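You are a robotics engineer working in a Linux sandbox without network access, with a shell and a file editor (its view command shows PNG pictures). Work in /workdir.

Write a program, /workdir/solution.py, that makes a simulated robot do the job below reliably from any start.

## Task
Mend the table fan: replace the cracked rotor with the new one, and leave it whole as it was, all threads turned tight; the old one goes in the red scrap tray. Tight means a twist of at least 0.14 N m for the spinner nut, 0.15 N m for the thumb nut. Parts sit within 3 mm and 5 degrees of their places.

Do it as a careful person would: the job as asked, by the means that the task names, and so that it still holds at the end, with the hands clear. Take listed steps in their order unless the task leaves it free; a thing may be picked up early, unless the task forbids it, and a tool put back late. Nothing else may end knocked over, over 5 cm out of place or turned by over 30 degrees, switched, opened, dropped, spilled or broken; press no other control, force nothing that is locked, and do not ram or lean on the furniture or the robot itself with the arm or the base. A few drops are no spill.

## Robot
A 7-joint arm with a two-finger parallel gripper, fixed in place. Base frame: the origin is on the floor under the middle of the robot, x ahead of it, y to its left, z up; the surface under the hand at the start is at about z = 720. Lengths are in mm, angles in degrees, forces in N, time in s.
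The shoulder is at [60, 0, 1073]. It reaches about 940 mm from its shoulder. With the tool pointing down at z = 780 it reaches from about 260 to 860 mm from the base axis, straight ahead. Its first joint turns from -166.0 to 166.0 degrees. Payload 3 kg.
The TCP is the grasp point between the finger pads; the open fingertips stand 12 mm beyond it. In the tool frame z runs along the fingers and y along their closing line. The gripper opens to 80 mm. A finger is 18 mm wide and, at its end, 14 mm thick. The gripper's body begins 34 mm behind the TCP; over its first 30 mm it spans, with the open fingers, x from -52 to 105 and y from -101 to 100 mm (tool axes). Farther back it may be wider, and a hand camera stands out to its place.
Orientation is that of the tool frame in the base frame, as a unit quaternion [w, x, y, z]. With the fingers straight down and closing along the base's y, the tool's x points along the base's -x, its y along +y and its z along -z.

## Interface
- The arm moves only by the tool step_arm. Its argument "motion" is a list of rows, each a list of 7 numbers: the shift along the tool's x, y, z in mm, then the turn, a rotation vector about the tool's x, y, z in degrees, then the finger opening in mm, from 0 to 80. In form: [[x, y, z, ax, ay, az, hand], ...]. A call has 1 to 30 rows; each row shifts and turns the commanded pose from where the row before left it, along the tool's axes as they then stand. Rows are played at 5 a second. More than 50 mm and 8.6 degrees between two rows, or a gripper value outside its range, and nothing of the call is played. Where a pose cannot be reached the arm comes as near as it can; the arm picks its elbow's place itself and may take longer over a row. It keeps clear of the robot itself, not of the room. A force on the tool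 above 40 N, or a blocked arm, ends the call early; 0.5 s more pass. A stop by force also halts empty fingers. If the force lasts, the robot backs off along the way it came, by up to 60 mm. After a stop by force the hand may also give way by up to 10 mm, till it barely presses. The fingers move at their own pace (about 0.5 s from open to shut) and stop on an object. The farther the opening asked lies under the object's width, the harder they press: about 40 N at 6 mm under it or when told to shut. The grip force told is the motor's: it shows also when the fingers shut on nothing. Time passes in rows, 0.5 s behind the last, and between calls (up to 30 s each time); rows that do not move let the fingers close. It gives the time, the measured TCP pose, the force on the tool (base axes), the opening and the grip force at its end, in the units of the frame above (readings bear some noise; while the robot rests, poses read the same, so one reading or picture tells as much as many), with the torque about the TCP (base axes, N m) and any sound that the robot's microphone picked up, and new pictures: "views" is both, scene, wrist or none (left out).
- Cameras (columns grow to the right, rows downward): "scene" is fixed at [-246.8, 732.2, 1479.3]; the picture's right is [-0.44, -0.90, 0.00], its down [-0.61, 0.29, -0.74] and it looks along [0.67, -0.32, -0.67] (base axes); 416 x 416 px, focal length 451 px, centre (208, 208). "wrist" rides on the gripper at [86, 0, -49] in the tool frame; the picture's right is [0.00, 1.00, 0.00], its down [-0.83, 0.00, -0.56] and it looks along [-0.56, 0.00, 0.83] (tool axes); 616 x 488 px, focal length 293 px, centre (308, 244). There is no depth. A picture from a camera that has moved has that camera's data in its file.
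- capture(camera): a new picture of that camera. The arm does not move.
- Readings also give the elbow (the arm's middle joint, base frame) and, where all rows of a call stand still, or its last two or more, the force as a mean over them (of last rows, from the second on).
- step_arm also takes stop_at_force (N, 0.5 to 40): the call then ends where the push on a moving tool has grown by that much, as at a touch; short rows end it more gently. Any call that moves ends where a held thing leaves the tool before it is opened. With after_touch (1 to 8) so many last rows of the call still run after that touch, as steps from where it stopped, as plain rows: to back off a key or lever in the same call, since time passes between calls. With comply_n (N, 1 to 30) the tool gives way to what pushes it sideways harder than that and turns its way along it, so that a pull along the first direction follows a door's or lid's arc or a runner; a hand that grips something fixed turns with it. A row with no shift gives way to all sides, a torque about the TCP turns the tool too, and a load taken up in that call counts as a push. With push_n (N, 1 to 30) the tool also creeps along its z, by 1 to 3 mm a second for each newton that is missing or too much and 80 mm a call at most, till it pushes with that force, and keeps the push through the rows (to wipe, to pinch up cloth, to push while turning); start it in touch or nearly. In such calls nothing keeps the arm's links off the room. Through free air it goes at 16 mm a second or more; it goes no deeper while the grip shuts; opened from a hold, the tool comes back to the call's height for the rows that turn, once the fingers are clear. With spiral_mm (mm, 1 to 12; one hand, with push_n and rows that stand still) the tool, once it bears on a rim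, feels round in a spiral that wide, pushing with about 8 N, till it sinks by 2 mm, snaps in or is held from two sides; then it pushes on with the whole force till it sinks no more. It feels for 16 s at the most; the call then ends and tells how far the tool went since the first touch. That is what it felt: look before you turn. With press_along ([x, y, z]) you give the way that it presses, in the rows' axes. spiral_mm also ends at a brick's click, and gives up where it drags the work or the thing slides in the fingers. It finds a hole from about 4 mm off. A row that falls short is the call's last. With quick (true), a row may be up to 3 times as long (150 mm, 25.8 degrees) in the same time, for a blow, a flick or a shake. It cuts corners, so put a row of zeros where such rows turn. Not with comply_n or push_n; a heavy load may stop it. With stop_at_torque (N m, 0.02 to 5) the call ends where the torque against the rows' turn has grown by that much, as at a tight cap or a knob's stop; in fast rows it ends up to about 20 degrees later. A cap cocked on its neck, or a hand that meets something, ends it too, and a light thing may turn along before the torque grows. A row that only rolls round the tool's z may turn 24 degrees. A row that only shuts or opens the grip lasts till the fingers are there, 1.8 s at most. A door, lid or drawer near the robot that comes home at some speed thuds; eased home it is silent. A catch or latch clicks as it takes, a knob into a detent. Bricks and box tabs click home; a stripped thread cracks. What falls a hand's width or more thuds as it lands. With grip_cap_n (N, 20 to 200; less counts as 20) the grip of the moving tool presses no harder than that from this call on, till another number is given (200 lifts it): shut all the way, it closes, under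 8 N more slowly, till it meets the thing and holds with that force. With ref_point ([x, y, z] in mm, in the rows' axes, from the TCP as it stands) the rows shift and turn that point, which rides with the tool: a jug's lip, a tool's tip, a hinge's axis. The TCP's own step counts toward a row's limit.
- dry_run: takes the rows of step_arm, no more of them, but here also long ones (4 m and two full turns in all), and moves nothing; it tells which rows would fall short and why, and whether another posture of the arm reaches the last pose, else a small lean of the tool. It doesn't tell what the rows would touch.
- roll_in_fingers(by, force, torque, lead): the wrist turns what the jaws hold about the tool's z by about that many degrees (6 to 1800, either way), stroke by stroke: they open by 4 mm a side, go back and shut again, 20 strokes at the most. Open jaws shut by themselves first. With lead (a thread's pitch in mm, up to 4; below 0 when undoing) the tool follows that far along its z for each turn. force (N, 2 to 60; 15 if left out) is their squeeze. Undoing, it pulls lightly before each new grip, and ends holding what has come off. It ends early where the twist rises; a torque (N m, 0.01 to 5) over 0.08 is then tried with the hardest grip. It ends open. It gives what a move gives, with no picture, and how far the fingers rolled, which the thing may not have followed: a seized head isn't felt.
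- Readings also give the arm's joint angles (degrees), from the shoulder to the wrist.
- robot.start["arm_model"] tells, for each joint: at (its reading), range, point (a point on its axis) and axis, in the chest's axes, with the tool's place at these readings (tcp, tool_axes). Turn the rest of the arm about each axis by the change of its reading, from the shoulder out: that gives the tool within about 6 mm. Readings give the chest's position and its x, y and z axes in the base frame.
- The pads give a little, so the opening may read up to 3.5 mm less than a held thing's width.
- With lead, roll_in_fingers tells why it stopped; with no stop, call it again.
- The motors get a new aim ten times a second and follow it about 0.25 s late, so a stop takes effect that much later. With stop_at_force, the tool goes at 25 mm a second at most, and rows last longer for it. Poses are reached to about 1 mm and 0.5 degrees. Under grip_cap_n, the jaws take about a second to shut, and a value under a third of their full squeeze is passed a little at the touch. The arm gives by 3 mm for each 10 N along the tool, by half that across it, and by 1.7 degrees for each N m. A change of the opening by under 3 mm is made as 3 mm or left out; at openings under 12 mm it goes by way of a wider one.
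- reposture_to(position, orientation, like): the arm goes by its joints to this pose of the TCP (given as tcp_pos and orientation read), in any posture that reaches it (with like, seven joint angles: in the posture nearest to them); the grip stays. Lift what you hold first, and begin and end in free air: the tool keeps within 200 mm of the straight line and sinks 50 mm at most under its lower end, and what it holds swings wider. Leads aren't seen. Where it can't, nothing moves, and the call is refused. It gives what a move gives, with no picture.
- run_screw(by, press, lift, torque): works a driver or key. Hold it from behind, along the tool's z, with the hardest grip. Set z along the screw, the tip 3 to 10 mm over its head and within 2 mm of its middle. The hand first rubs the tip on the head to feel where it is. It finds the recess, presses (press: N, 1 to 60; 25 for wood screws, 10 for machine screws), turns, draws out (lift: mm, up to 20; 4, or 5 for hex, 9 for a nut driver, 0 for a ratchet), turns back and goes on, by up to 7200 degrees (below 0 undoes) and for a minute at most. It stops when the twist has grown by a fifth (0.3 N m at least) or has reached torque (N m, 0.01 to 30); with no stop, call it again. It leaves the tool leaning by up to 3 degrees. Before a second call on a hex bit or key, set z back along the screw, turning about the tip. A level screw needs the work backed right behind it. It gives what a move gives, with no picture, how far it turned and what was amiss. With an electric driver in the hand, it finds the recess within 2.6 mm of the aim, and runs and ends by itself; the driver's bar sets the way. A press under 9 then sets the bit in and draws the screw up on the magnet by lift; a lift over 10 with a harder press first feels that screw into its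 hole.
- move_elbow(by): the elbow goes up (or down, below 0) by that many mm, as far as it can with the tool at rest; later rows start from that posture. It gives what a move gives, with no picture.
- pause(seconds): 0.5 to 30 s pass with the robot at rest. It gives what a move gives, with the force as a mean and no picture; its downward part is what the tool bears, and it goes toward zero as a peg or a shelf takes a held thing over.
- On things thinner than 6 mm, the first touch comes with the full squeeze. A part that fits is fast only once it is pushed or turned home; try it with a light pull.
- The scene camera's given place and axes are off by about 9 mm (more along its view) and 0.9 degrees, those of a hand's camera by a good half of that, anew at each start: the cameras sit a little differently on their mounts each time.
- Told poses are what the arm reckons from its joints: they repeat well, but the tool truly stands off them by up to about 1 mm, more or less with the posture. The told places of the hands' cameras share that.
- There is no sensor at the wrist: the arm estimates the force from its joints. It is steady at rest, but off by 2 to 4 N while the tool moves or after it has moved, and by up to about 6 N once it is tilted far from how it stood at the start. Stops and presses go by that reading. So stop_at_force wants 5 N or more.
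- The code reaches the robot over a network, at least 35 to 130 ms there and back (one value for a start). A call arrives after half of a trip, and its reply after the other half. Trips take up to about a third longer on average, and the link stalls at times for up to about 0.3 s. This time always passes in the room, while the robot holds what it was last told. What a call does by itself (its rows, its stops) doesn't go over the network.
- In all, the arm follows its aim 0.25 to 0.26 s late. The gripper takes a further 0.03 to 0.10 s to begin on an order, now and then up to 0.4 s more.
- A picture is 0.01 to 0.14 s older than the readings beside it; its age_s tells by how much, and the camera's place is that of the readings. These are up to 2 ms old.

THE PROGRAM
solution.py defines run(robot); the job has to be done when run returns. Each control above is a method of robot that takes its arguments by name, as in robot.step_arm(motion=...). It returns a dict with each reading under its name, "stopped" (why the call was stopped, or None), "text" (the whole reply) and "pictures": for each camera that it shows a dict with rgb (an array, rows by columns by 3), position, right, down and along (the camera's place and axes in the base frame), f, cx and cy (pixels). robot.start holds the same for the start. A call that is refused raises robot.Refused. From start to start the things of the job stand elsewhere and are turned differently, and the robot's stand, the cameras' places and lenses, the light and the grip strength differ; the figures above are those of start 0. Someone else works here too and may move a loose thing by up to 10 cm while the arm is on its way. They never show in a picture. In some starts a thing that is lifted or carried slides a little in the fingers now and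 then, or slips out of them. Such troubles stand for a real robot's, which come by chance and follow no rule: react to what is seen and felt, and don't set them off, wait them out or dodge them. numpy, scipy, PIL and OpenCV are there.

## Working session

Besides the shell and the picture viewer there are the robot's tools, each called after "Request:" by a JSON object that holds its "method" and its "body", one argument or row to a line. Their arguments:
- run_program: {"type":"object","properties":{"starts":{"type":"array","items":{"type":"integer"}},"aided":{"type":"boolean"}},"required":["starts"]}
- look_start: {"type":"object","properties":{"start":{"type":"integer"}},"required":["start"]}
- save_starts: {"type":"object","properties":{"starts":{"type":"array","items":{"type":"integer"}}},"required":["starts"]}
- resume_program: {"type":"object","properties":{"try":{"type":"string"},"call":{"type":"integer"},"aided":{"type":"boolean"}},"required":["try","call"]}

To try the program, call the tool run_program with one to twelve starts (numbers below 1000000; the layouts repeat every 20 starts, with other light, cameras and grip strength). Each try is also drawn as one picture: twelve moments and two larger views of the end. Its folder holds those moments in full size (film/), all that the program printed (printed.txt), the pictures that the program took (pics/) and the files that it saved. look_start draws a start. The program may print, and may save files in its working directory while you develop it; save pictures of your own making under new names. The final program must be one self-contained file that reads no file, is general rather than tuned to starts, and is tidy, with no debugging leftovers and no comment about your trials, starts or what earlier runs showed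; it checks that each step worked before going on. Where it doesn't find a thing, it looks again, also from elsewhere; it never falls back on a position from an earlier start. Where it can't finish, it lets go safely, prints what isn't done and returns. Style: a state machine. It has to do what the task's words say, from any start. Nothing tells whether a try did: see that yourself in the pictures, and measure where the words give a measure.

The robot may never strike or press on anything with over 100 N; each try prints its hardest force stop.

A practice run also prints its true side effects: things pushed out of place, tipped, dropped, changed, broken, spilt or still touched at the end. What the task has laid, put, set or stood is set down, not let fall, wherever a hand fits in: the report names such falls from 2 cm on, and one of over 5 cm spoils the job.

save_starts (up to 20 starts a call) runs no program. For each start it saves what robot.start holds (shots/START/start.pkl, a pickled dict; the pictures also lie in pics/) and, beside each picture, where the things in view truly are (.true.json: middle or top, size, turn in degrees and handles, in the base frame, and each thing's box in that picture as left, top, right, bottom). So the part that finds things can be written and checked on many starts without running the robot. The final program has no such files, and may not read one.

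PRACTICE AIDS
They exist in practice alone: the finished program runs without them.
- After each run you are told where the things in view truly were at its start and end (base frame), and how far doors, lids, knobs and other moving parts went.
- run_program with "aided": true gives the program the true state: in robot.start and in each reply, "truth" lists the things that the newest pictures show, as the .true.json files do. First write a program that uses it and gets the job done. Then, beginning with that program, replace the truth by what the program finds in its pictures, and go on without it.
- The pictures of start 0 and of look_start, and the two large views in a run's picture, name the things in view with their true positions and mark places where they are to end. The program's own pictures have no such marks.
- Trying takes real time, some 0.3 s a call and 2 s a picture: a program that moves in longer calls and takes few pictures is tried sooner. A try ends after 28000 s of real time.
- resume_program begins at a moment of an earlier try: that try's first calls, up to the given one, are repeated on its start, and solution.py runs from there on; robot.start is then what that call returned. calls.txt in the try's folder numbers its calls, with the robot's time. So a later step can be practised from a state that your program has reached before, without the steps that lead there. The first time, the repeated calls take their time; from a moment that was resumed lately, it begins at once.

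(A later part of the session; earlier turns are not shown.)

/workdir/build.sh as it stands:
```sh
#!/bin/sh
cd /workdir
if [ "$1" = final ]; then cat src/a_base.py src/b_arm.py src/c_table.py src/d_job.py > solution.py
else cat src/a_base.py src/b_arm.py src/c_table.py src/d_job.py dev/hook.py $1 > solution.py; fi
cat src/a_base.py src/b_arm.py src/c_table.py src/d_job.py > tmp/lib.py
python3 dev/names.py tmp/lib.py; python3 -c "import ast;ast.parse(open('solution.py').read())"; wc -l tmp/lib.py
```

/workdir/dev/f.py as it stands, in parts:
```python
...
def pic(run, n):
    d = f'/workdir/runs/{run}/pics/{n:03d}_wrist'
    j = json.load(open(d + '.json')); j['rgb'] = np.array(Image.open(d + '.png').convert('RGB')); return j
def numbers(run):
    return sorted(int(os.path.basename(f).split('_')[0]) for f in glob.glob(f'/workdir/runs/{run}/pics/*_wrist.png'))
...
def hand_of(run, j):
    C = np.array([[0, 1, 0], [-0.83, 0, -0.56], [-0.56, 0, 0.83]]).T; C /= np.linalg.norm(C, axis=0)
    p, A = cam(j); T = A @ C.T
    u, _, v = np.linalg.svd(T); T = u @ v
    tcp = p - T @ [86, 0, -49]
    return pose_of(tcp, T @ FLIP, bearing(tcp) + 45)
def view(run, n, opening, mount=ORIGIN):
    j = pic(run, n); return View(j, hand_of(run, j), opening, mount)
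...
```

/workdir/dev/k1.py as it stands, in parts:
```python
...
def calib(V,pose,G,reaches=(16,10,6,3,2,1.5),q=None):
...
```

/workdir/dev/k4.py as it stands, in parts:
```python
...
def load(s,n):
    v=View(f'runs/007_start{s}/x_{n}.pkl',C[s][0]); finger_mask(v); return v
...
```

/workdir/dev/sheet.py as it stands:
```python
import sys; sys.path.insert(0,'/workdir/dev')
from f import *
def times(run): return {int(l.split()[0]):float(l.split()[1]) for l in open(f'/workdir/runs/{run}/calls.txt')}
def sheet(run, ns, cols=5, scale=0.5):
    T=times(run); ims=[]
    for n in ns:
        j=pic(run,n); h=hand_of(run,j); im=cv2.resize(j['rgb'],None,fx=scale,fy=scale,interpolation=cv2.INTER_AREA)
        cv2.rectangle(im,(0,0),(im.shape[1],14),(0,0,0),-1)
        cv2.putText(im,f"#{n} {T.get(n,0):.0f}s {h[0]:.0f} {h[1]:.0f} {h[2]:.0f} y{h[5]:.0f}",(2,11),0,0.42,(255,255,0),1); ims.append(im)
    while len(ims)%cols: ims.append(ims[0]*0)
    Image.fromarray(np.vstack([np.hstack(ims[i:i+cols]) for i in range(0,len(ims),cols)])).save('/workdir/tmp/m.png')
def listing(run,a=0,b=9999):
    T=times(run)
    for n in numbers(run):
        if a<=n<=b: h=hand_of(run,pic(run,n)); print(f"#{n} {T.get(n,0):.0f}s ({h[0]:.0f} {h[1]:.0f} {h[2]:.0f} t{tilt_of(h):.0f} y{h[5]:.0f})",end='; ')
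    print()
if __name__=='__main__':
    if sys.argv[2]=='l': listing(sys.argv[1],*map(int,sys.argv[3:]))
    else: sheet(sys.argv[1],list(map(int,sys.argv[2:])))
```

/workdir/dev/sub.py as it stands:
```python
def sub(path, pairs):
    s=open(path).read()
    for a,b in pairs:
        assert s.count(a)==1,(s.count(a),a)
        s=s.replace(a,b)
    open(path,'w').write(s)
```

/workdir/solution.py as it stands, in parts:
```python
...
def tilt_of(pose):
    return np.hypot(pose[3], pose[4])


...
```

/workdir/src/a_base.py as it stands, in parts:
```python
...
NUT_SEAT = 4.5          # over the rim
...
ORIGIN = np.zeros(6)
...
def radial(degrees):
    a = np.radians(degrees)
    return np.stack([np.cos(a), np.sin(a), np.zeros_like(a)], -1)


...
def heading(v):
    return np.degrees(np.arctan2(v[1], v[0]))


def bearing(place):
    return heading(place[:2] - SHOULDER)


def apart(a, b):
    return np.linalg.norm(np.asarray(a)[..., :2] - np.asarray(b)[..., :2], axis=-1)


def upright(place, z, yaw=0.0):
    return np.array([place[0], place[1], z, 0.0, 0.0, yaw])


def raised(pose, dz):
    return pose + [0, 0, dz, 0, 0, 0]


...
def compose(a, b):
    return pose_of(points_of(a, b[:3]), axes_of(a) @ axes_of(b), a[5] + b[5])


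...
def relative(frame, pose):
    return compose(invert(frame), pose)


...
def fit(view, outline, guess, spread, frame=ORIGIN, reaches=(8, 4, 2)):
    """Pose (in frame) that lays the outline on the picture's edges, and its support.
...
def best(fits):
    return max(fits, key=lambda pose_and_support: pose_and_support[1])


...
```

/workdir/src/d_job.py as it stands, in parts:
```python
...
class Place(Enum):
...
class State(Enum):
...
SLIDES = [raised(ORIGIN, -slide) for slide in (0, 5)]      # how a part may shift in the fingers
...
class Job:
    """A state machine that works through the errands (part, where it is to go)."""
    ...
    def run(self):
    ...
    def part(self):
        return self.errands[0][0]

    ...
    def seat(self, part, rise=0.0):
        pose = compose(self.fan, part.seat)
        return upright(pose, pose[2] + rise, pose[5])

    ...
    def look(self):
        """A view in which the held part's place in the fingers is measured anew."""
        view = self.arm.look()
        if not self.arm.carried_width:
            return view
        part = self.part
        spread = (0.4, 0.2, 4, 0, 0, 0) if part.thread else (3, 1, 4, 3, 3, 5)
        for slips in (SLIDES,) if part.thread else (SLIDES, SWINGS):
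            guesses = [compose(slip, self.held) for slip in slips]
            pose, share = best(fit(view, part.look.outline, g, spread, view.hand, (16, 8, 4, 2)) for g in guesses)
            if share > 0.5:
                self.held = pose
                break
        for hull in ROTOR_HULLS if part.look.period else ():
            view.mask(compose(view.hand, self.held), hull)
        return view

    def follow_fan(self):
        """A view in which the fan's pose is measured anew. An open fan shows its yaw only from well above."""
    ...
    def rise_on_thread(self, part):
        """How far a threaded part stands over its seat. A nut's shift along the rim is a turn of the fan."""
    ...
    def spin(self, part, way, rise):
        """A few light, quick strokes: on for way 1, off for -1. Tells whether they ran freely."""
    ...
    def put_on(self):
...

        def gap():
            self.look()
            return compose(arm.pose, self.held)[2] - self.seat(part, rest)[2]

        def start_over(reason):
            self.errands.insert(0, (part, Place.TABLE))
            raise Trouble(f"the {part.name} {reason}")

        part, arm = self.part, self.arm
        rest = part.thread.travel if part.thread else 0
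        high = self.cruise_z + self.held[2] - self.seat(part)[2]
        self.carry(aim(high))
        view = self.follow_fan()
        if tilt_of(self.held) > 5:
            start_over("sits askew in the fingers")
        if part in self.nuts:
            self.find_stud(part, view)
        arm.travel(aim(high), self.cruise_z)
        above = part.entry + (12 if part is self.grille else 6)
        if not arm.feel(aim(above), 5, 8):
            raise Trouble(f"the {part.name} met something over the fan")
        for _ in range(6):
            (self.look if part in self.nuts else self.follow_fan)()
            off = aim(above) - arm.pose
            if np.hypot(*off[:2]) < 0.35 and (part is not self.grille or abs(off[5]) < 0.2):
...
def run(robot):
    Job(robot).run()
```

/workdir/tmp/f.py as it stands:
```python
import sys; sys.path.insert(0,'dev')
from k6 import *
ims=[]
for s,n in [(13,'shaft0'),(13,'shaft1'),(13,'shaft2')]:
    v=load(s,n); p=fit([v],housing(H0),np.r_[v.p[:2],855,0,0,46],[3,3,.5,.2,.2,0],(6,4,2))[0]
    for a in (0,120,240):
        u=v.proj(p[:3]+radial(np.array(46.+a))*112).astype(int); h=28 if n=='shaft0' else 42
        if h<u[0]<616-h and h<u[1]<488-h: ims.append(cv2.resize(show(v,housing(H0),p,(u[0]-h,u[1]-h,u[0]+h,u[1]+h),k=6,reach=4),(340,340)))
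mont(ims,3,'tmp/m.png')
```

View /workdir/tmp/m.png

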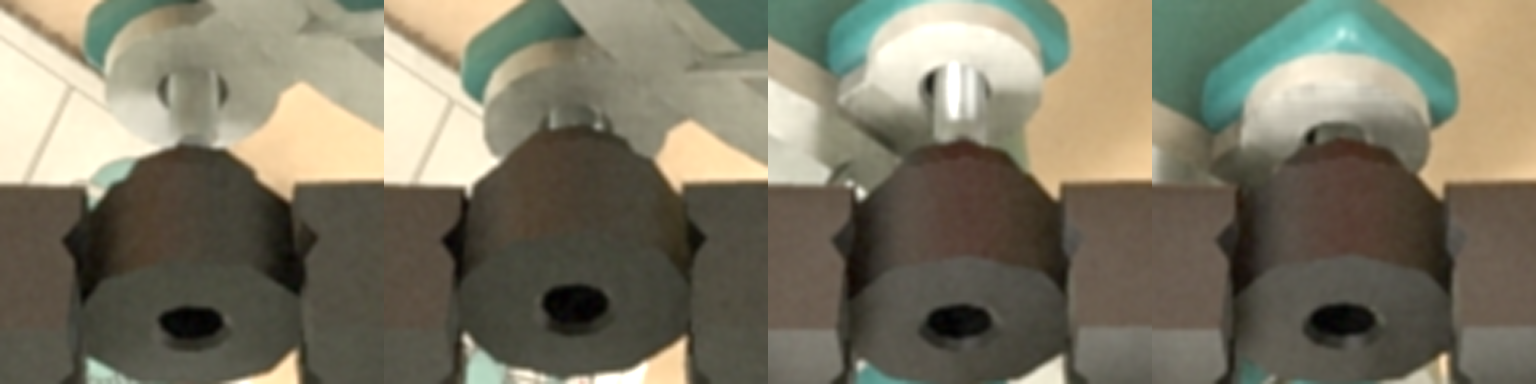

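```bash
cd /workdir; cat > dev/c6.py <<'EOF'
import sys, pickle; sys.path.insert(0,'/workdir/dev')
from sheet import *
from multiprocessing import Pool
def work(run):
    mount,fan,err=calib(run); ns=numbers(run); H=[hand_of(run,pic(run,n)) for n in ns]; out=[]
    for i in range(10,len(ns)-1):
        if not (700<H[i][2]<935): continue
        d=apart(H[i],fan)
        for name,outline,w,z0 in (('nut',nut_outline,20.5,-16),('spin',spinner_outline,30.5,-17)):
            if name=='nut' and not (95<d<135 and H[i][2]>877): continue
            if name=='spin' and not (d<20 and H[i][2]>865): continue
            # the approach: high view, then views above the stud, then the first views on it
            back=[H[k][2] for k in range(i,max(i-9,0),-1)]
            hi=next((k for k,z in enumerate(back) if z>920),None)
            if hi is None or i-hi-1<0 or not (H[i-hi-1][2]<800): continue
            low=sum(z<(886.5 if name=='nut' else 874) for z in back[:hi])
            if low>1: continue
            v=view(run,ns[i],w,mount); g=np.array([0,0,z0,0,0,0.])
            a=best(fit(v,outline,raised(g,-s),(0.4,0.2,4,0,0,0),v.hand,(16,8,4,2)) for s in (0,5))
            b=best(fit(v,outline,raised(g,-s),(4,0.2,4,0,0,0),v.hand,(16,8,4,2)) for s in (0,5))
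            c=fit(v,outline,b[0],(4,0.2,4,0,10,0),v.hand,(4,2))
            out.append((run,ns[i],name,'high' if hi==0 else 'on' if low else 'above',H[i],a,b,c))
    return out
if __name__=='__main__':
    runs=sorted(os.path.basename(r) for r in glob.glob('/workdir/runs/03[01]_*'))
    with Pool(2) as p: R=sum(p.map(work,runs),[])
    pickle.dump(R,open('/workdir/tmp/c6.pkl','wb'))
EOF
time OMP_NUM_THREADS=1 timeout 570 python3 dev/c6.py; python3 - <<'EOF'
import pickle,numpy as np
np.set_printoptions(suppress=True,precision=2,linewidth=200)
R=pickle.load(open('/workdir/tmp/c6.pkl','rb'))
for name in ('nut','spin'):
  for ph in ('high','above','on'):
    S=[r for r in R if r[2]==name and r[3]==ph and r[7][1]>0.45]
    q=lambda f: np.percentile([f(r) for r in S],[0,5,50,95,100])
    print(name,ph,len(S),'tight share',q(lambda r:r[5][1]),'free share',q(lambda r:r[6][1]),'\n    free x',q(lambda r:r[6][0][0]),'z',q(lambda r:r[6][0][2]),'tilt',q(lambda r:r[7][0][4]),'gain',q(lambda r:r[6][1]-r[5][1]), 'handz', q(lambda r:r[4][2]))
for r in R:
    if r[7][1]>0.45 and (abs(r[6][0][0])>1.6 or r[6][1]-r[5][1]>0.12): print(r[0],r[1],r[2],r[3],round(r[4][2],1),r[5][0][[0,2]],round(r[5][1],2),r[6][0][[0,2]],round(r[6][1],2),r[7][0][[0,2,4]],round(r[7][1],2))
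EOF
```

```text
nut high 72 tight share [0.64 0.69 0.89 1.   1.  ] free share [0.66 0.69 0.9  1.   1.  ] 
    free x [-1.88 -1.56 -0.53  0.27  1.05] z [-17.66 -17.06 -15.8  -14.92 -14.8 ] tilt [-0.87 -0.58  0.25  1.41  2.62] gain [-0.02 -0.02  0.    0.03  0.09] handz [927.48 928.77 929.78 931.34 932.88]
nut above 190 tight share [0.52 0.62 0.76 1.   1.  ] free share [0.5  0.62 0.79 1.   1.  ] 
    free x [-1.93 -1.59 -0.61  0.16  1.07] z [-17.76 -17.45 -15.81 -14.91 -14.56] tilt [-4.75 -0.89  0.41  2.51  3.25] gain [-0.1  -0.02  0.    0.05  0.1 ] handz [888.89 889.5  890.62 892.35 893.57]
nut on 71 tight share [0.48 0.59 0.8  0.98 1.  ] free share [0.48 0.59 0.82 1.   1.  ] 
    free x [-3.13 -2.21 -0.7   0.08  0.67] z [-17.9  -17.24 -15.81 -15.08 -14.85] tilt [-2.92 -0.66  0.33  2.08  2.76] gain [-0.07 -0.02  0.    0.09  0.32] handz [880.27 880.93 881.73 883.92 884.6 ]
spin high 17 tight share [0.33 0.41 0.67 0.82 0.83] free share [0.41 0.43 0.68 0.84 0.91] 
    free x [-7.49 -1.69  0.42  1.39  1.4 ] z [-19.11 -18.95 -17.8  -16.14 -14.16] tilt [-1.77 -1.76 -0.7   0.35  0.94] gain [-0.02 -0.02  0.    0.09  0.11] handz [928.99 929.16 930.95 932.84 933.74]
spin above 83 tight share [0.65 0.68 0.86 0.96 0.98] free share [0.62 0.71 0.88 0.98 0.98] 
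    free x [-0.75 -0.67  0.36  1.21  1.51] z [-18.88 -18.53 -17.74 -16.61 -16.43] tilt [-1.68 -0.83  0.26  1.07  1.23] gain [-0.06 -0.02  0.    0.05  0.09] handz [878.88 879.2  880.44 881.68 882.34]
spin on 24 tight share [0.49 0.7  0.85 0.95 0.96] free share [0.57 0.57 0.85 0.95 0.96] 
    free x [-7.15 -5.77  0.49  1.45  1.82] z [-22.38 -21.54 -17.7  -15.02 -14.72] tilt [-6.53 -3.13 -0.6   0.95  1.67] gain [-0.24 -0.21  0.    0.07  0.1 ] handz [869.97 869.99 870.74 871.98 872.31]
030_start412 449 nut on 881.3 [ -0.24 -16.91] 0.84 [ -2.66 -15.53] 0.9 [ -2.58 -15.54  -0.47] 0.9
030_start412 545 nut above 890.5 [ -0.12 -15.9 ] 0.64 [ -1.7  -14.82] 0.54 [ -3.32 -12.81  -4.75] 0.66
030_start414 459 nut on 881.3 [ -0.29 -16.74] 0.79 [ -2.08 -15.69] 0.81 [ -2.1  -15.67  -0.04] 0.81
030_start414 692 nut on 881.6 [ -0.39 -16.73] 0.98 [ -1.86 -15.85] 1.0 [ -1.92 -15.82  -0.09] 1.0
030_start418 526 nut on 881.1 [ -0.23 -15.96] 0.81 [ -1.61 -15.1 ] 0.83 [ -1.41 -15.18  -0.57] 0.83
030_start418 599 nut on 881.5 [ -0.34 -16.6 ] 0.91 [ -1.85 -15.67] 0.95 [ -1.71 -15.73  -0.38] 0.95
030_start419 546 nut on 881.7 [ -0.14 -16.57] 0.48 [ -1.61 -15.69] 0.51 [ -1.89 -15.6    0.93] 0.51
030_start500 610 nut high 930.3 [ -0.4  -16.41] 0.93 [ -1.88 -15.63] 0.98 [ -2.02 -15.56   0.13] 0.95
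030_start500 612 nut above 891.1 [ -0.4  -16.42] 0.93 [ -1.91 -15.63] 1.0 [ -1.98 -15.59   0.11] 1.0
030_start500 614 nut on 883.5 [ -0.36 -16.43] 0.93 [ -1.96 -15.6 ] 1.0 [ -2.05 -15.55   0.12] 1.0
030_start502 601 nut on 884.2 [ -0.34 -16.78] 0.86 [ -2.18 -15.81] 1.0 [ -2.46 -15.68   0.43] 1.0
031_start505 374 spin on 872.0 [  0.13 -18.09] 0.86 [ -7.15 -15.01] 0.62 [ -5.3  -16.08  -3.25] 0.64
031_start505 681 nut on 883.8 [ -0.29 -18.01] 0.91 [ -2.04 -17.04] 0.98 [ -1.94 -17.09  -0.37] 0.98
031_start506 564 nut above 891.0 [ -0.12 -16.14] 0.69 [ -1.67 -14.95] 0.61 [ -2.7  -13.75  -2.67] 0.63
031_start507 349 spin high 930.8 [  0.   -18.01] 0.33 [ -7.49 -14.16] 0.44 [ -6.46 -14.86  -1.76] 0.46
031_start507 593 nut on 883.4 [ -0.27 -17.17] 0.59 [ -3.13 -14.85] 0.91 [ -2.08 -15.36  -2.92] 0.95
031_start509 393 spin on 870.3 [  0.06 -20.41] 0.49 [  1.82 -22.  ] 0.59 [  2.06 -20.76  -6.53] 0.6
031_start509 573 nut high 929.2 [ -0.29 -15.76] 0.86 [ -1.6  -15.03] 0.86 [ -1.97 -14.85   0.6 ] 0.86
031_start509 577 nut above 890.5 [ -0.22 -15.88] 0.69 [ -1.74 -14.95] 0.71 [ -2.15 -14.8    1.02] 0.69
031_start509 580 nut above 890.4 [ -0.23 -15.87] 0.69 [ -1.89 -14.85] 0.76 [ -2.22 -14.76   0.96] 0.71
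031_start509 582 nut above 889.9 [ -0.22 -15.87] 0.67 [ -1.93 -14.82] 0.76 [ -2.24 -14.71   0.76] 0.76
031_start509 584 nut on 882.4 [ -0.17 -17.31] 0.64 [ -1.63 -16.49] 0.66 [ -2.36 -16.13   0.89] 0.64
031_start510 488 nut above 892.7 [ -0.24 -18.47] 0.8 [ -1.66 -17.6 ] 0.82 [ -1.62 -17.62  -0.14] 0.82
031_start510 490 nut above 892.5 [ -0.27 -18.47] 0.75 [ -1.7  -17.58] 0.8 [ -1.7  -17.58  -0.06] 0.8
031_start510 499 nut on 884.1 [ -0.28 -19.01] 0.75 [ -2.19 -17.9 ] 0.82 [ -2.4  -17.8    0.38] 0.82
031_start510 584 nut high 929.5 [ -0.26 -15.78] 0.83 [ -1.8  -14.88] 0.86 [ -1.71 -14.9   -0.35] 0.86
031_start510 586 nut above 890.3 [ -0.24 -15.86] 0.71 [ -1.88 -14.87] 0.76 [ -1.99 -14.8   -0.14] 0.76
031_start510 588 nut on 883.9 [ -0.21 -17.07] 0.64 [ -2.67 -15.63] 0.74 [ -2.62 -15.56  -0.66] 0.74
031_start511 368 spin on 870.6 [  0.27 -16.95] 0.79 [ -4.2  -15.05] 0.71 [ -3.44 -15.52  -1.41] 0.73
031_start515 361 spin on 871.2 [  0.36 -16.9 ] 0.79 [ -6.04 -14.72] 0.57 [ -4.94 -15.31  -2.43] 0.61
031_start515 527 nut on 882.6 [ -0.2  -16.71] 0.65 [ -1.89 -15.88] 0.65 [ -2.19 -15.77   0.59] 0.65
031_start515 597 nut on 882.0 [ -0.3  -16.42] 0.81 [ -2.24 -15.51] 0.98 [ -2.27 -15.49  -0.  ] 0.98
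real	3m54.445s
user	7m3.517s
sys	0m3.159s
```

```bash
cd /workdir; python3 - <<'EOF'
import pickle,numpy as np
np.set_printoptions(suppress=True,precision=2,linewidth=200)
R=pickle.load(open('/workdir/tmp/c6.pkl','rb'))
D=[]
for i,r in enumerate(R):
    if r[2]=='nut' and r[3]=='on' and R[i-1][3]=='above' and R[i-1][0]==r[0]:
        a=R[i-1]; n=sum(1 for q in R[max(i-7,0):i] if q[0]==r[0] and q[3]=='above' and r[1]-q[1]<16)
        D.append((r[6][0][0]-a[6][0][0],r[0][4:],r[1],a[6][0][0],r[6][0][2]-a[6][0][2],r[4][2]+r[6][0][2],r[4][5]-np.degrees(np.arctan2(r[4][1],r[4][0]-60)),a[6][1],r[6][1],n))
D.sort()
for d in D[:22]+D[-5:]: print(f"dx {d[0]:5.2f} {d[1]} #{d[2]} x {d[3]:5.2f} dz {d[4]:5.2f} under {d[5]:.1f} yaw {d[6]:.0f} share {d[7]:.2f} {d[8]:.2f} looks {d[9]}")
print(np.percentile([d[0] for d in D],[5,25,50,75,95]), np.percentile([d[5] for d in D],[5,25,50,75,95]))
for lo,hi in ((-50,60),(60,200)):
    print(lo,hi,np.percentile([d[0] for d in D if lo<d[6]<hi],[5,25,50,75,95]))
EOF
```

```text
dx -4.20 start507 #593 x  1.07 dz  1.00 under 868.5 yaw 36 share 1.00 0.91 looks 1
dx -1.57 start505 #681 x -0.47 dz -0.91 under 866.8 yaw 42 share 0.95 0.98 looks 1
dx -1.48 start412 #449 x -1.18 dz -0.21 under 865.8 yaw 147 share 0.93 0.90 looks 1
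dx -1.47 start502 #601 x -0.72 dz  0.02 under 868.4 yaw 46 share 0.98 1.00 looks 2
dx -1.46 start414 #692 x -0.40 dz -0.13 under 865.7 yaw 40 share 0.98 1.00 looks 1
dx -1.23 start515 #597 x -1.01 dz -0.19 under 866.5 yaw 45 share 1.00 0.98 looks 1
dx -1.16 start508 #743 x  0.10 dz  0.12 under 864.9 yaw 42 share 1.00 0.93 looks 2
dx -1.13 start418 #599 x -0.72 dz -0.25 under 865.8 yaw 44 share 0.98 0.95 looks 1
dx -0.96 start414 #459 x -1.11 dz  0.05 under 865.6 yaw 148 share 0.77 0.81 looks 2
dx -0.93 start419 #546 x -0.68 dz -0.33 under 866.0 yaw 105 share 0.62 0.51 looks 3
dx -0.79 start510 #499 x -1.39 dz -0.13 under 866.2 yaw 149 share 0.80 0.82 looks 5
dx -0.79 start510 #588 x -1.88 dz -0.75 under 868.3 yaw 113 share 0.76 0.74 looks 1
dx -0.64 start513 #673 x -0.26 dz -1.18 under 865.8 yaw 48 share 1.00 1.00 looks 1
dx -0.58 start418 #463 x -0.53 dz -0.30 under 866.0 yaw 150 share 0.86 0.86 looks 1
dx -0.56 start414 #601 x -1.03 dz  0.03 under 865.8 yaw 110 share 0.70 0.74 looks 6
dx -0.55 start412 #680 x -0.88 dz  0.04 under 865.9 yaw 38 share 0.98 0.91 looks 5
dx -0.54 start515 #527 x -1.35 dz -0.36 under 866.7 yaw 117 share 0.74 0.65 looks 1
dx -0.51 start415 #454 x  0.10 dz -0.10 under 868.0 yaw 156 share 0.60 0.64 looks 2
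dx -0.50 start416 #449 x -0.66 dz -0.40 under 865.8 yaw 165 share 0.74 0.81 looks 2
dx -0.44 start510 #646 x -0.61 dz -0.11 under 866.2 yaw 42 share 1.00 0.98 looks 1
dx -0.40 start413 #637 x -0.23 dz  0.15 under 867.4 yaw 46 share 1.00 0.98 looks 2
dx -0.36 start502 #511 x -1.12 dz -0.01 under 865.8 yaw 115 share 0.74 0.71 looks 1
dx  0.64 start506 #467 x -0.01 dz -0.63 under 865.5 yaw 162 share 0.75 0.64 looks 6
dx  0.74 start413 #554 x -1.10 dz -0.11 under 865.8 yaw 119 share 0.67 0.48 looks 6
dx  0.97 start512 #467 x -0.96 dz -0.36 under 865.8 yaw 148 share 1.00 0.93 looks 1
dx  1.05 start504 #484 x -1.23 dz -0.69 under 865.5 yaw 157 share 0.93 0.93 looks 1
dx  1.07 start506 #566 x -1.67 dz -0.67 under 865.9 yaw 125 share 0.61 0.69 looks 3
[-1.47 -0.5  -0.14  0.16  0.69] [865.06 865.57 865.82 866.18 868.3 ]
-50 60 [-1.55 -1.14 -0.22  0.05  0.3 ]
60 200 [-0.88 -0.3  -0.12  0.22  0.89]
```

```bash
cd /workdir; cat > dev/c7.py <<'EOF'
import sys, pickle; sys.path.insert(0,'/workdir/dev')
from sheet import *
from multiprocessing import Pool
R=pickle.load(open('/workdir/tmp/c6.pkl','rb'))
def work(run):
    mount,fan,err=calib(run); ns=numbers(run); out=[]
    for i,r in enumerate(R):
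        if r[0]==run and r[2]=='nut' and r[3]=='on' and R[i-1][3]=='above':
            a=R[i-1]; k=ns.index(r[1])
            above=compose(a[4],a[6][0]); on=compose(r[4],r[6][0])
            v=view(run,ns[k+1],29,mount)
            p,s=best(fit(v,nut_outline,np.array([0,0,z,0,0,0.]),(3,3,3,0,0,0),v.hand,(8,4,2)) for z in (-15,-18))
            after=compose(v.hand,p)
            hi=next(q for q in R[i::-1] if q[3]=='high'); vh=view(run,hi[1],20.5,mount)
            st,ss=fit(vh,stud_outline,ORIGIN,(3,3,0,0,0,0),upright(above,fan[2]+NUT_SEAT,vh.hand[5]),(5,3,2))
            va=view(run,a[1],20.5,mount)
            sa,sas=fit(va,stud_outline,ORIGIN,(3,3,0,0,0,0),upright(above,fan[2]+NUT_SEAT,va.hand[5]),(5,3,2))
            f=upright(above,0,r[4][5])
            out.append((run[4:],r[1],round(r[4][5]-bearing(r[4])),relative(f,on)[:2],relative(f,after)[:2],round(s,2),st[:2],round(ss,2),sa[:2],round(sas,2),round(r[4][5]-heading((above-fan)[:2]))))
    return out
if __name__=='__main__':
    runs=sorted({r[0] for r in R})
    with Pool(2) as p: D=sum(p.map(work,runs),[])
    pickle.dump(D,open('/workdir/tmp/c7.pkl','wb'))
    np.set_printoptions(precision=1,floatmode='fixed',sign=' ')
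    D.sort(key=lambda d:(d[2]//33 if d[2]>66 else 0,d[3][0]))
    for d in D: print(d[0][5:],d[1],'y',d[2],'on',d[3],'aft',d[4],d[5],'studH',d[6],d[7],'studA',d[8],d[9])
EOF
time OMP_NUM_THREADS=1 timeout 570 python3 dev/c7.py
```

```text
507 593 y 36 on [-4.0  0.1] aft [-0.6 -0.5] 0.32 studH [-1.1  0.2] 1.0 studA [-1.8  0.5] 0.7
505 681 y 42 on [-1.8 -0.6] aft [-1.6 -0.1] 0.92 studH [-0.4 -0.4] 1.0 studA [-0.0 -0.2] 0.63
414 692 y 40 on [-1.5 -0.6] aft [-1.1 -0.2] 1.0 studH [-0.4  0.3] 0.93 studA [-0.7  0.1] 0.56
502 601 y 46 on [-1.3 -0.2] aft [-1.3 -0.3] 0.9 studH [-0.8  0.1] 0.89 studA [-1.3  0.4] 0.41
515 597 y 45 on [-1.0 -0.8] aft [-0.9 -0.1] 0.99 studH [ 0.2 -0.4] 0.96 studA [ 0.3 -0.4] 0.59
508 743 y 42 on [-0.9  0.3] aft [-1.4 -0.2] 0.94 studH [-0.7  0.5] 1.0 studA [-0.2  0.6] 0.48
509 677 y 47 on [-0.8  0.7] aft [-1.4  0.3] 0.89 studH [-0.4  0.7] 0.85 studA [-0.8  0.2] 0.41
412 680 y 38 on [-0.8 -0.2] aft [-0.7 -0.1] 0.92 studH [-0.9 -0.1] 0.85 studA [ 1.1 -1.3] 0.48
418 599 y 44 on [-0.7 -0.3] aft [-0.9 -0.2] 0.94 studH [ 0.2  0.3] 1.0 studA [-1.7  1.1] 0.37
413 637 y 46 on [-0.7 -0.2] aft [-0.2  0.1] 0.79 studH [-0.4  0.5] 0.85 studA [-0.8  0.9] 0.41
514 632 y 42 on [-0.6  0.1] aft [-1.2  0.1] 0.93 studH [-0.5  0.3] 1.0 studA [-1.3  0.3] 0.48
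510 646 y 42 on [-0.5 -0.2] aft [ 0.0  0.7] 0.97 studH [-0.4 -0.0] 0.96 studA [-1.5  0.6] 0.52
513 673 y 48 on [-0.5 -0.3] aft [-0.7 -0.6] 0.94 studH [-0.0 -0.1] 1.0 studA [-1.4  0.7] 0.44
419 613 y 36 on [-0.4 -0.1] aft [-0.7 -0.1] 0.7 studH [-1.0 -0.0] 1.0 studA [-1.3  0.0] 0.56
503 620 y 47 on [-0.4 -0.1] aft [-0.2 -0.3] 0.96 studH [ 0.3  0.2] 0.89 studA [-0.7  0.7] 0.44
500 614 y 48 on [-0.2 -0.3] aft [ 0.1  0.8] 0.8 studH [-0.6  0.4] 0.89 studA [-0.4  0.7] 0.56
504 683 y 47 on [-0.1 -0.1] aft [-0.0 -0.1] 0.94 studH [-0.5  0.0] 0.89 studA [ 0.4  0.3] 0.33
512 613 y 39 on [-0.1  0.1] aft [-0.3  0.0] 0.88 studH [-1.0  0.6] 0.81 studA [-0.4 -0.8] 0.33
415 607 y 48 on [-0.0 -0.4] aft [ 0.0 -0.1] 0.74 studH [-0.8 -0.4] 0.96 studA [ 0.0 -0.7] 0.52
501 609 y 44 on [ 0.1  0.1] aft [ 0.0 -0.2] 0.85 studH [-0.1 -0.1] 1.0 studA [-0.7  0.2] 0.44
506 670 y 51 on [ 0.1 -0.4] aft [-0.4 -0.6] 0.92 studH [-0.3 -0.1] 0.93 studA [-1.0  0.3] 0.48
417 597 y 47 on [ 0.4  0.0] aft [ 0.3 -0.3] 0.94 studH [ 0.1  0.4] 0.93 studA [-0.3  0.3] 0.37
511 628 y 40 on [ 0.5 -0.3] aft [ 0.3 -0.5] 0.97 studH [-0.3 -0.3] 1.0 studA [-1.4  0.1] 0.44
416 573 y 53 on [ 1.6  1.1] aft [ 0.9  1.0] 0.86 studH [ 0.9  0.9] 1.0 studA [ 0.6  0.5] 0.52
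412 550 y 105 on [-1.3  0.3] aft [-1.3  0.7] 0.71 studH [-1.0  0.2] 0.96 studA [ 1.4 -0.0] 0.26
419 546 y 105 on [-1.1  0.2] aft [-1.0  0.3] 0.61 studH [-0.3  0.3] 0.96 studA [-2.7  0.5] 0.52
414 601 y 110 on [-1.1 -0.5] aft [-2.2 -0.8] 0.79 studH [-0.4 -0.6] 0.96 studA [ 1.6 -0.7] 0.33
515 527 y 117 on [-0.9  0.3] aft [-1.0  1.1] 0.71 studH [-0.4  0.1] 0.96 studA [-2.0 -0.0] 0.37
502 511 y 115 on [-0.7  0.2] aft [-0.8 -0.1] 0.68 studH [-0.2  0.1] 0.93 studA [-2.7  0.3] 0.41
510 588 y 113 on [-0.7 -0.1] aft [-1.8 -0.2] 0.67 studH [-0.5  0.2] 0.96 studA [-2.6 -0.8] 0.37
505 593 y 111 on [-0.5  0.4] aft [-0.5 -0.0] 0.74 studH [ 0.3  0.0] 0.89 studA [-2.2 -1.0] 0.33
415 528 y 120 on [-0.4  0.3] aft [-1.0 -0.1] 0.76 studH [ 0.5  0.2] 0.93 studA [-2.5  0.3] 0.44
416 506 y 124 on [-0.4  0.2] aft [-0.6 -0.3] 0.74 studH [ 0.5 -0.3] 1.0 studA [-2.6 -0.9] 0.52
509 584 y 118 on [-0.4  0.1] aft [ 1.0  1.4] 0.59 studH [ 0.6  0.2] 1.0 studA [-1.8 -1.6] 0.41
417 522 y 120 on [-0.3 -0.0] aft [-1.2 -0.4] 0.75 studH [ 0.2  0.2] 1.0 studA [-2.7 -0.4] 0.63
507 504 y 105 on [-0.3  0.2] aft [-0.8  0.1] 0.88 studH [-0.1  0.2] 0.93 studA [ 1.2 -1.0] 0.26
514 530 y 113 on [-0.2 -0.2] aft [-0.0  0.2] 0.72 studH [ 0.1 -0.2] 1.0 studA [-2.9  0.4] 0.33
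513 604 y 121 on [-0.1  0.3] aft [ 0.2  0.1] 0.92 studH [ 0.2 -0.1] 0.96 studA [-0.3  0.4] 0.11
504 576 y 117 on [-0.0 -0.0] aft [ 0.1  0.4] 0.75 studH [ 0.4  0.3] 0.89 studA [ 1.4 -0.0] 0.44
418 526 y 115 on [-0.0  0.3] aft [ 0.2 -0.0] 0.81 studH [ 0.9 -0.2] 1.0 studA [ 1.3  0.6] 0.3
508 589 y 111 on [ 0.1  0.3] aft [-0.8  0.2] 0.81 studH [ 0.1  0.0] 0.96 studA [ 0.4  0.8] 0.19
500 534 y 118 on [ 0.1  0.2] aft [-0.1  0.3] 0.6 studH [ 0.8 -0.1] 1.0 studA [-2.6 -0.1] 0.48
503 548 y 118 on [ 0.1  0.1] aft [-0.7  0.0] 0.77 studH [ 0.2  0.2] 1.0 studA [-2.7  0.2] 0.44
501 537 y 116 on [ 0.4  1.2] aft [-0.1  1.2] 0.75 studH [-0.1  0.9] 1.0 studA [-2.9 -0.5] 0.3
413 554 y 119 on [ 0.5 -0.5] aft [ 0.5 -0.2] 0.69 studH [ 0.7 -0.3] 1.0 studA [-2.3 -0.4] 0.56
511 561 y 111 on [ 0.9  0.4] aft [ 0.6  0.5] 0.76 studH [ 0.5  0.4] 1.0 studA [ 0.3  0.6] 0.19
506 566 y 125 on [ 1.0 -0.1] aft [ 1.3  0.3] 0.74 studH [ 1.4 -0.2] 1.0 studA [-1.6 -1.1] 0.37
512 541 y 106 on [ 1.2  0.0] aft [ 0.8  0.0] 0.6 studH [ 1.3 -0.3] 1.0 studA [-1.9 -0.1] 0.78
414 459 y 148 on [-1.2 -0.5] aft [-0.9 -0.6] 0.8 studH [-1.1 -0.2] 0.93 studA [-1.6 -0.1] 0.59
413 482 y 154 on [-1.1 -0.2] aft [-1.2 -0.4] 0.68 studH [-1.8  0.1] 1.0 studA [ 2.4 -0.1] 0.44
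515 446 y 154 on [-0.7 -0.2] aft [-0.4 -0.1] 0.56 studH [-0.1  0.2] 0.93 studA [ 1.0  0.3] 0.37
509 500 y 156 on [-0.5 -0.1] aft [-0.3  0.5] 0.58 studH [-0.3  0.9] 1.0 studA [-1.2  1.3] 0.48
510 499 y 149 on [-0.5 -0.1] aft [ 0.2  0.2] 0.78 studH [-0.3 -0.1] 0.96 studA [-1.2 -0.4] 0.48
415 454 y 156 on [-0.4  0.1] aft [-0.4  0.3] 0.61 studH [-0.6 -0.0] 1.0 studA [-0.7 -0.1] 0.41
503 478 y 159 on [-0.3 -0.2] aft [ 0.4 -0.3] 0.72 studH [ 0.0 -0.3] 1.0 studA [-0.3 -0.5] 0.33
412 449 y 147 on [-0.3 -0.2] aft [-0.1  0.5] 0.91 studH [ 0.3  0.1] 0.85 studA [-0.2 -0.1] 0.44
418 463 y 150 on [-0.1 -0.1] aft [-0.8  0.2] 0.83 studH [ 0.3 -0.7] 1.0 studA [-0.5 -0.6] 0.52
514 463 y 148 on [-0.1  0.9] aft [ 0.2  1.6] 0.71 studH [-0.8  0.7] 1.0 studA [-1.3  0.6] 0.37
417 458 y 155 on [-0.0  0.0] aft [ 0.1 -0.1] 0.64 studH [-0.8 -0.4] 0.89 studA [-0.4  0.0] 0.52
513 529 y 156 on [ 0.0  0.0] aft [-0.5 -0.1] 0.56 studH [-0.7  0.1] 0.93 studA [-1.2 -0.1] 0.44
419 479 y 142 on [ 0.1  0.5] aft [-0.7 -0.2] 0.93 studH [-0.1  0.3] 1.0 studA [-0.1  0.4] 0.44
500 455 y 157 on [ 0.2  0.2] aft [ 0.2  0.2] 0.8 studH [-0.4 -0.5] 0.93 studA [-1.0 -0.6] 0.37
505 479 y 150 on [ 0.3 -0.1] aft [-0.2 -0.4] 0.83 studH [-0.3 -0.4] 0.96 studA [-1.4 -0.5] 0.44
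501 466 y 148 on [ 0.3 -0.2] aft [ 0.2 -0.3] 0.53 studH [-0.7 -0.1] 1.0 studA [-1.4  0.1] 0.44
508 478 y 152 on [ 0.3 -0.4] aft [-0.5 -0.7] 0.99 studH [ 0.3 -0.5] 1.0 studA [ 1.0 -0.2] 0.63
506 467 y 162 on [ 0.3 -0.1] aft [-0.2 -0.3] 0.62 studH [-0.6 -0.2] 1.0 studA [-0.6 -0.4] 0.52
502 454 y 157 on [ 0.4 -0.2] aft [ 0.1 -0.1] 0.97 studH [ 0.1 -0.2] 0.89 studA [ 0.1 -0.5] 0.37
507 444 y 141 on [ 0.4  0.2] aft [-0.3  0.1] 0.75 studH [ 0.1 -0.0] 1.0 studA [ 1.9  1.6] 0.37
511 471 y 146 on [ 0.4 -0.1] aft [ 0.4  0.0] 0.71 studH [-0.1 -0.5] 0.74 studA [ 1.0  1.1] 0.3
512 467 y 148 on [ 1.3  0.1] aft [ 0.5 -0.1] 0.9 studH [ 0.7 -0.2] 0.74 studA [-1.9  1.0] 0.41
504 484 y 157 on [ 1.5 -0.4] aft [ 0.8  0.3] 0.82 studH [ 0.3  0.2] 0.81 studA [-2.0  1.0] 0.41
416 449 y 165 on [-0.5 -0.2] aft [-0.4 -0.3] 0.72 studH [-0.1 -0.4] 1.0 studA [-0.9 -0.5] 0.56
real	2m3.646s
user	3m40.973s
sys	0m0.715s
```

```bash
cd /workdir; cp -r src src_031; cp solution.py tmp/solution_031.py; python3 - <<'EOF'
import sys; sys.path.insert(0,'dev')
from sub import sub
sub('src/d_job.py', [
("""                self.held = pose
                break
        for hull in""","""                self.held = pose
                break
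        if part.thread:     # from the camera, a roll to the side looks much like a slide along the fingers
            rolled, better = fit(view, part.look.outline, self.held, (4, 0.2, 4, 0, 0, 0), view.hand)
            if better > max(share + 0.08, 0.6):
                self.held = rolled
        for hull in"""),
("""        def gap():
            self.look()
            return""","""        def gap():
            self.look()
            check_grip()
            return"""),
("""        def start_over(reason):
""","""        def check_grip():
            if tilt_of(self.held) > 5 or (part.thread and abs(self.held[0]) > 2.5):
                start_over("sits askew in the fingers")

        def start_over(reason):
"""),
("""        if tilt_of(self.held) > 5:
            start_over("sits askew in the fingers")
        if part in self.nuts:
""","""        check_grip()
        if part in self.nuts:
"""),
])
EOF
./build.sh final
cat > dev/c8.py <<'EOF'
import sys, pickle; sys.path.insert(0,'/workdir/dev')
from sheet import *
from multiprocessing import Pool
R=pickle.load(open('/workdir/tmp/c6.pkl','rb'))
def work(run):
    mount,fan,err=calib(run); out=[]; prev=None
    for r in R:
        if r[0]!=run: continue
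        nut=r[2]=='nut'; outline=nut_outline if nut else spinner_outline
        v=view(run,r[1],20.5 if nut else 30.5,mount)
        if prev is None or prev[3]=='on' or prev[2]!=r[2] or r[1]-prev[1]>8:
            held=np.array([0,0,-16 if nut else -17.5,0,0,0.]); n=3; took=0
        else: n=1
        for _ in range(n):
            pose,share=best(fit(v,outline,compose(s,held),(0.4,0.2,4,0,0,0),v.hand,(16,8,4,2)) for s in SLIDES)
            if share>0.5: held=pose
            old=held.copy()
            rolled,better=fit(v,outline,held,(4,0.2,4,0,0,0),v.hand)
            if better>max(share+0.08,0.6): held=rolled; took+=1; out.append(f"   took {run[9:]} {r[1]} {r[2]} {r[3]} x {old[0]:.1f}->{held[0]:.1f} z {old[2]:.1f}->{held[2]:.1f} share {share:.2f}->{better:.2f}")
        if r[3]=='on':
            gap=v.hand[2]+held[2]-fan[2]-(10.5 if nut else -1.6)
            if gap>1.3 or abs(held[0])>2: out.append(f"ON {run[9:]} {r[1]} {r[2]} x {held[0]:.1f} gap {gap:.1f}")
        prev=r
    return out
if __name__=='__main__':
    with Pool(2) as p:
        for l in sum(p.map(work,sorted({r[0] for r in R})),[]): print(l)
EOF
time OMP_NUM_THREADS=1 timeout 570 python3 dev/c8.py
```

```text
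longest line 120
1805 tmp/lib.py
ON 415 454 nut x -0.1 gap 1.7
ON 415 607 nut x -1.3 gap 2.1
ON 419 613 nut x -1.0 gap 2.3
ON 500 614 nut x -1.5 gap 1.8
ON 502 601 nut x -0.9 gap 2.0
   took 507 593 nut on x 0.5->-3.0 z -17.8->-14.9 share 0.55->0.91
ON 507 593 nut x -3.0 gap 2.9
   took 509 393 spin on x -0.6->-0.1 z -16.6->-16.7 share 0.47->0.78
ON 509 500 nut x -0.2 gap 2.3
ON 510 588 nut x -1.2 gap 1.3
   took 511 364 spin above x 0.3->1.5 z -17.0->-18.1 share 0.79->0.88
   took 515 352 spin high x 0.2->0.6 z -16.6->-16.9 share 0.83->0.91
ON 515 446 nut x -0.9 gap 2.1
real	3m4.962s
user	5m47.426s
sys	0m1.338s
```

```bash
cd /workdir; cat > dev/miss1.py <<'EOF'

# ---- fault injection (practice only): put a nut on with a wrong aim, again and again
import os as _os, re as _re
_S = int((_re.findall(r'start(\d+)', _os.getcwd()) or [np.random.default_rng().integers(999)])[-1])
_rng = np.random.default_rng(_S + 5)
_ST = dict(first=True, pending=True, seat=None, line=[])
def _flush(end):
    print(' '.join(_ST['line']), end); _ST['line'] = []
_init = Job.__init__
def _tinit(self, robot):
    _init(self, robot); nut = self.nuts[(2, 0, 2, 1)[_S % 4]]
    self.errands = [(nut, Place.FAN)]; self.errands_left = 1
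Job.__init__ = _tinit
_choose = Job.choose
def _pchoose(self):
    if _time.time() - _T0 > 1350: return State.DONE
    if self.table is not None and _ST['first']:
        _ST['first'] = False; return State.UNSCREW
    if _ST['line']: _flush('-> setback')
    if _ST['seat'] is not None: self.part.seat[:2] = _ST['seat']; _ST['seat'] = None
    if self.part.place is Place.UNKNOWN: print('LOST'); return State.DONE
    self.setbacks = 0
    return _choose(self)
Job.choose = _pchoose
_stud = Job.find_stud
def _pstud(self, nut, view):
    _stud(self, nut, view)
    if _ST['pending']:
        _ST['pending'] = False; _ST['seat'] = nut.seat[:2].copy()
        size, angle = _rng.choice([1.5, 2, 2.5, 3]), _rng.choice([0, 0, 0, 180, 180, 45, 90, 135])
        nut.seat[:2] += size * radial(view.hand[5] + angle - self.fan[5])[:2]
        _ST['line'].append(f'd{size}@{angle}')
    else: _ST['line'].append('d0')
Job.find_stud = _pstud
_jlook = Job.look
def _plook(self):
    v = _jlook(self)
    import sys
    if sys._getframe(1).f_code.co_name == 'gap':
        _ST['line'].append(f"[x{self.held[0]:.1f} g{compose(self.arm.pose, self.held)[2] - self.seat(self.part, 6)[2]:.1f}]")
    return v
Job.look = _plook
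def _screw(self):
    part = self.part
    if _ST['seat'] is not None: part.seat[:2] = _ST['seat']; _ST['seat'] = None
    self.spin(part, 1, 6.0)
    r = self.rise_on_thread(part)
    T = min([t for t in self.arm.reply.get('truth') or [] if t['name'] == part.name], key=lambda t: apart(t['centre'], self.arm.pose))
    _flush(f"-> on {r:.1f} t{T['tilt']:.0f}")
    _ST['pending'] = True
    return State.UNSCREW
Job.screw_on = _screw
EOF
./build.sh dev/miss1.py
```

```text
longest line 120
1805 tmp/lib.py
```

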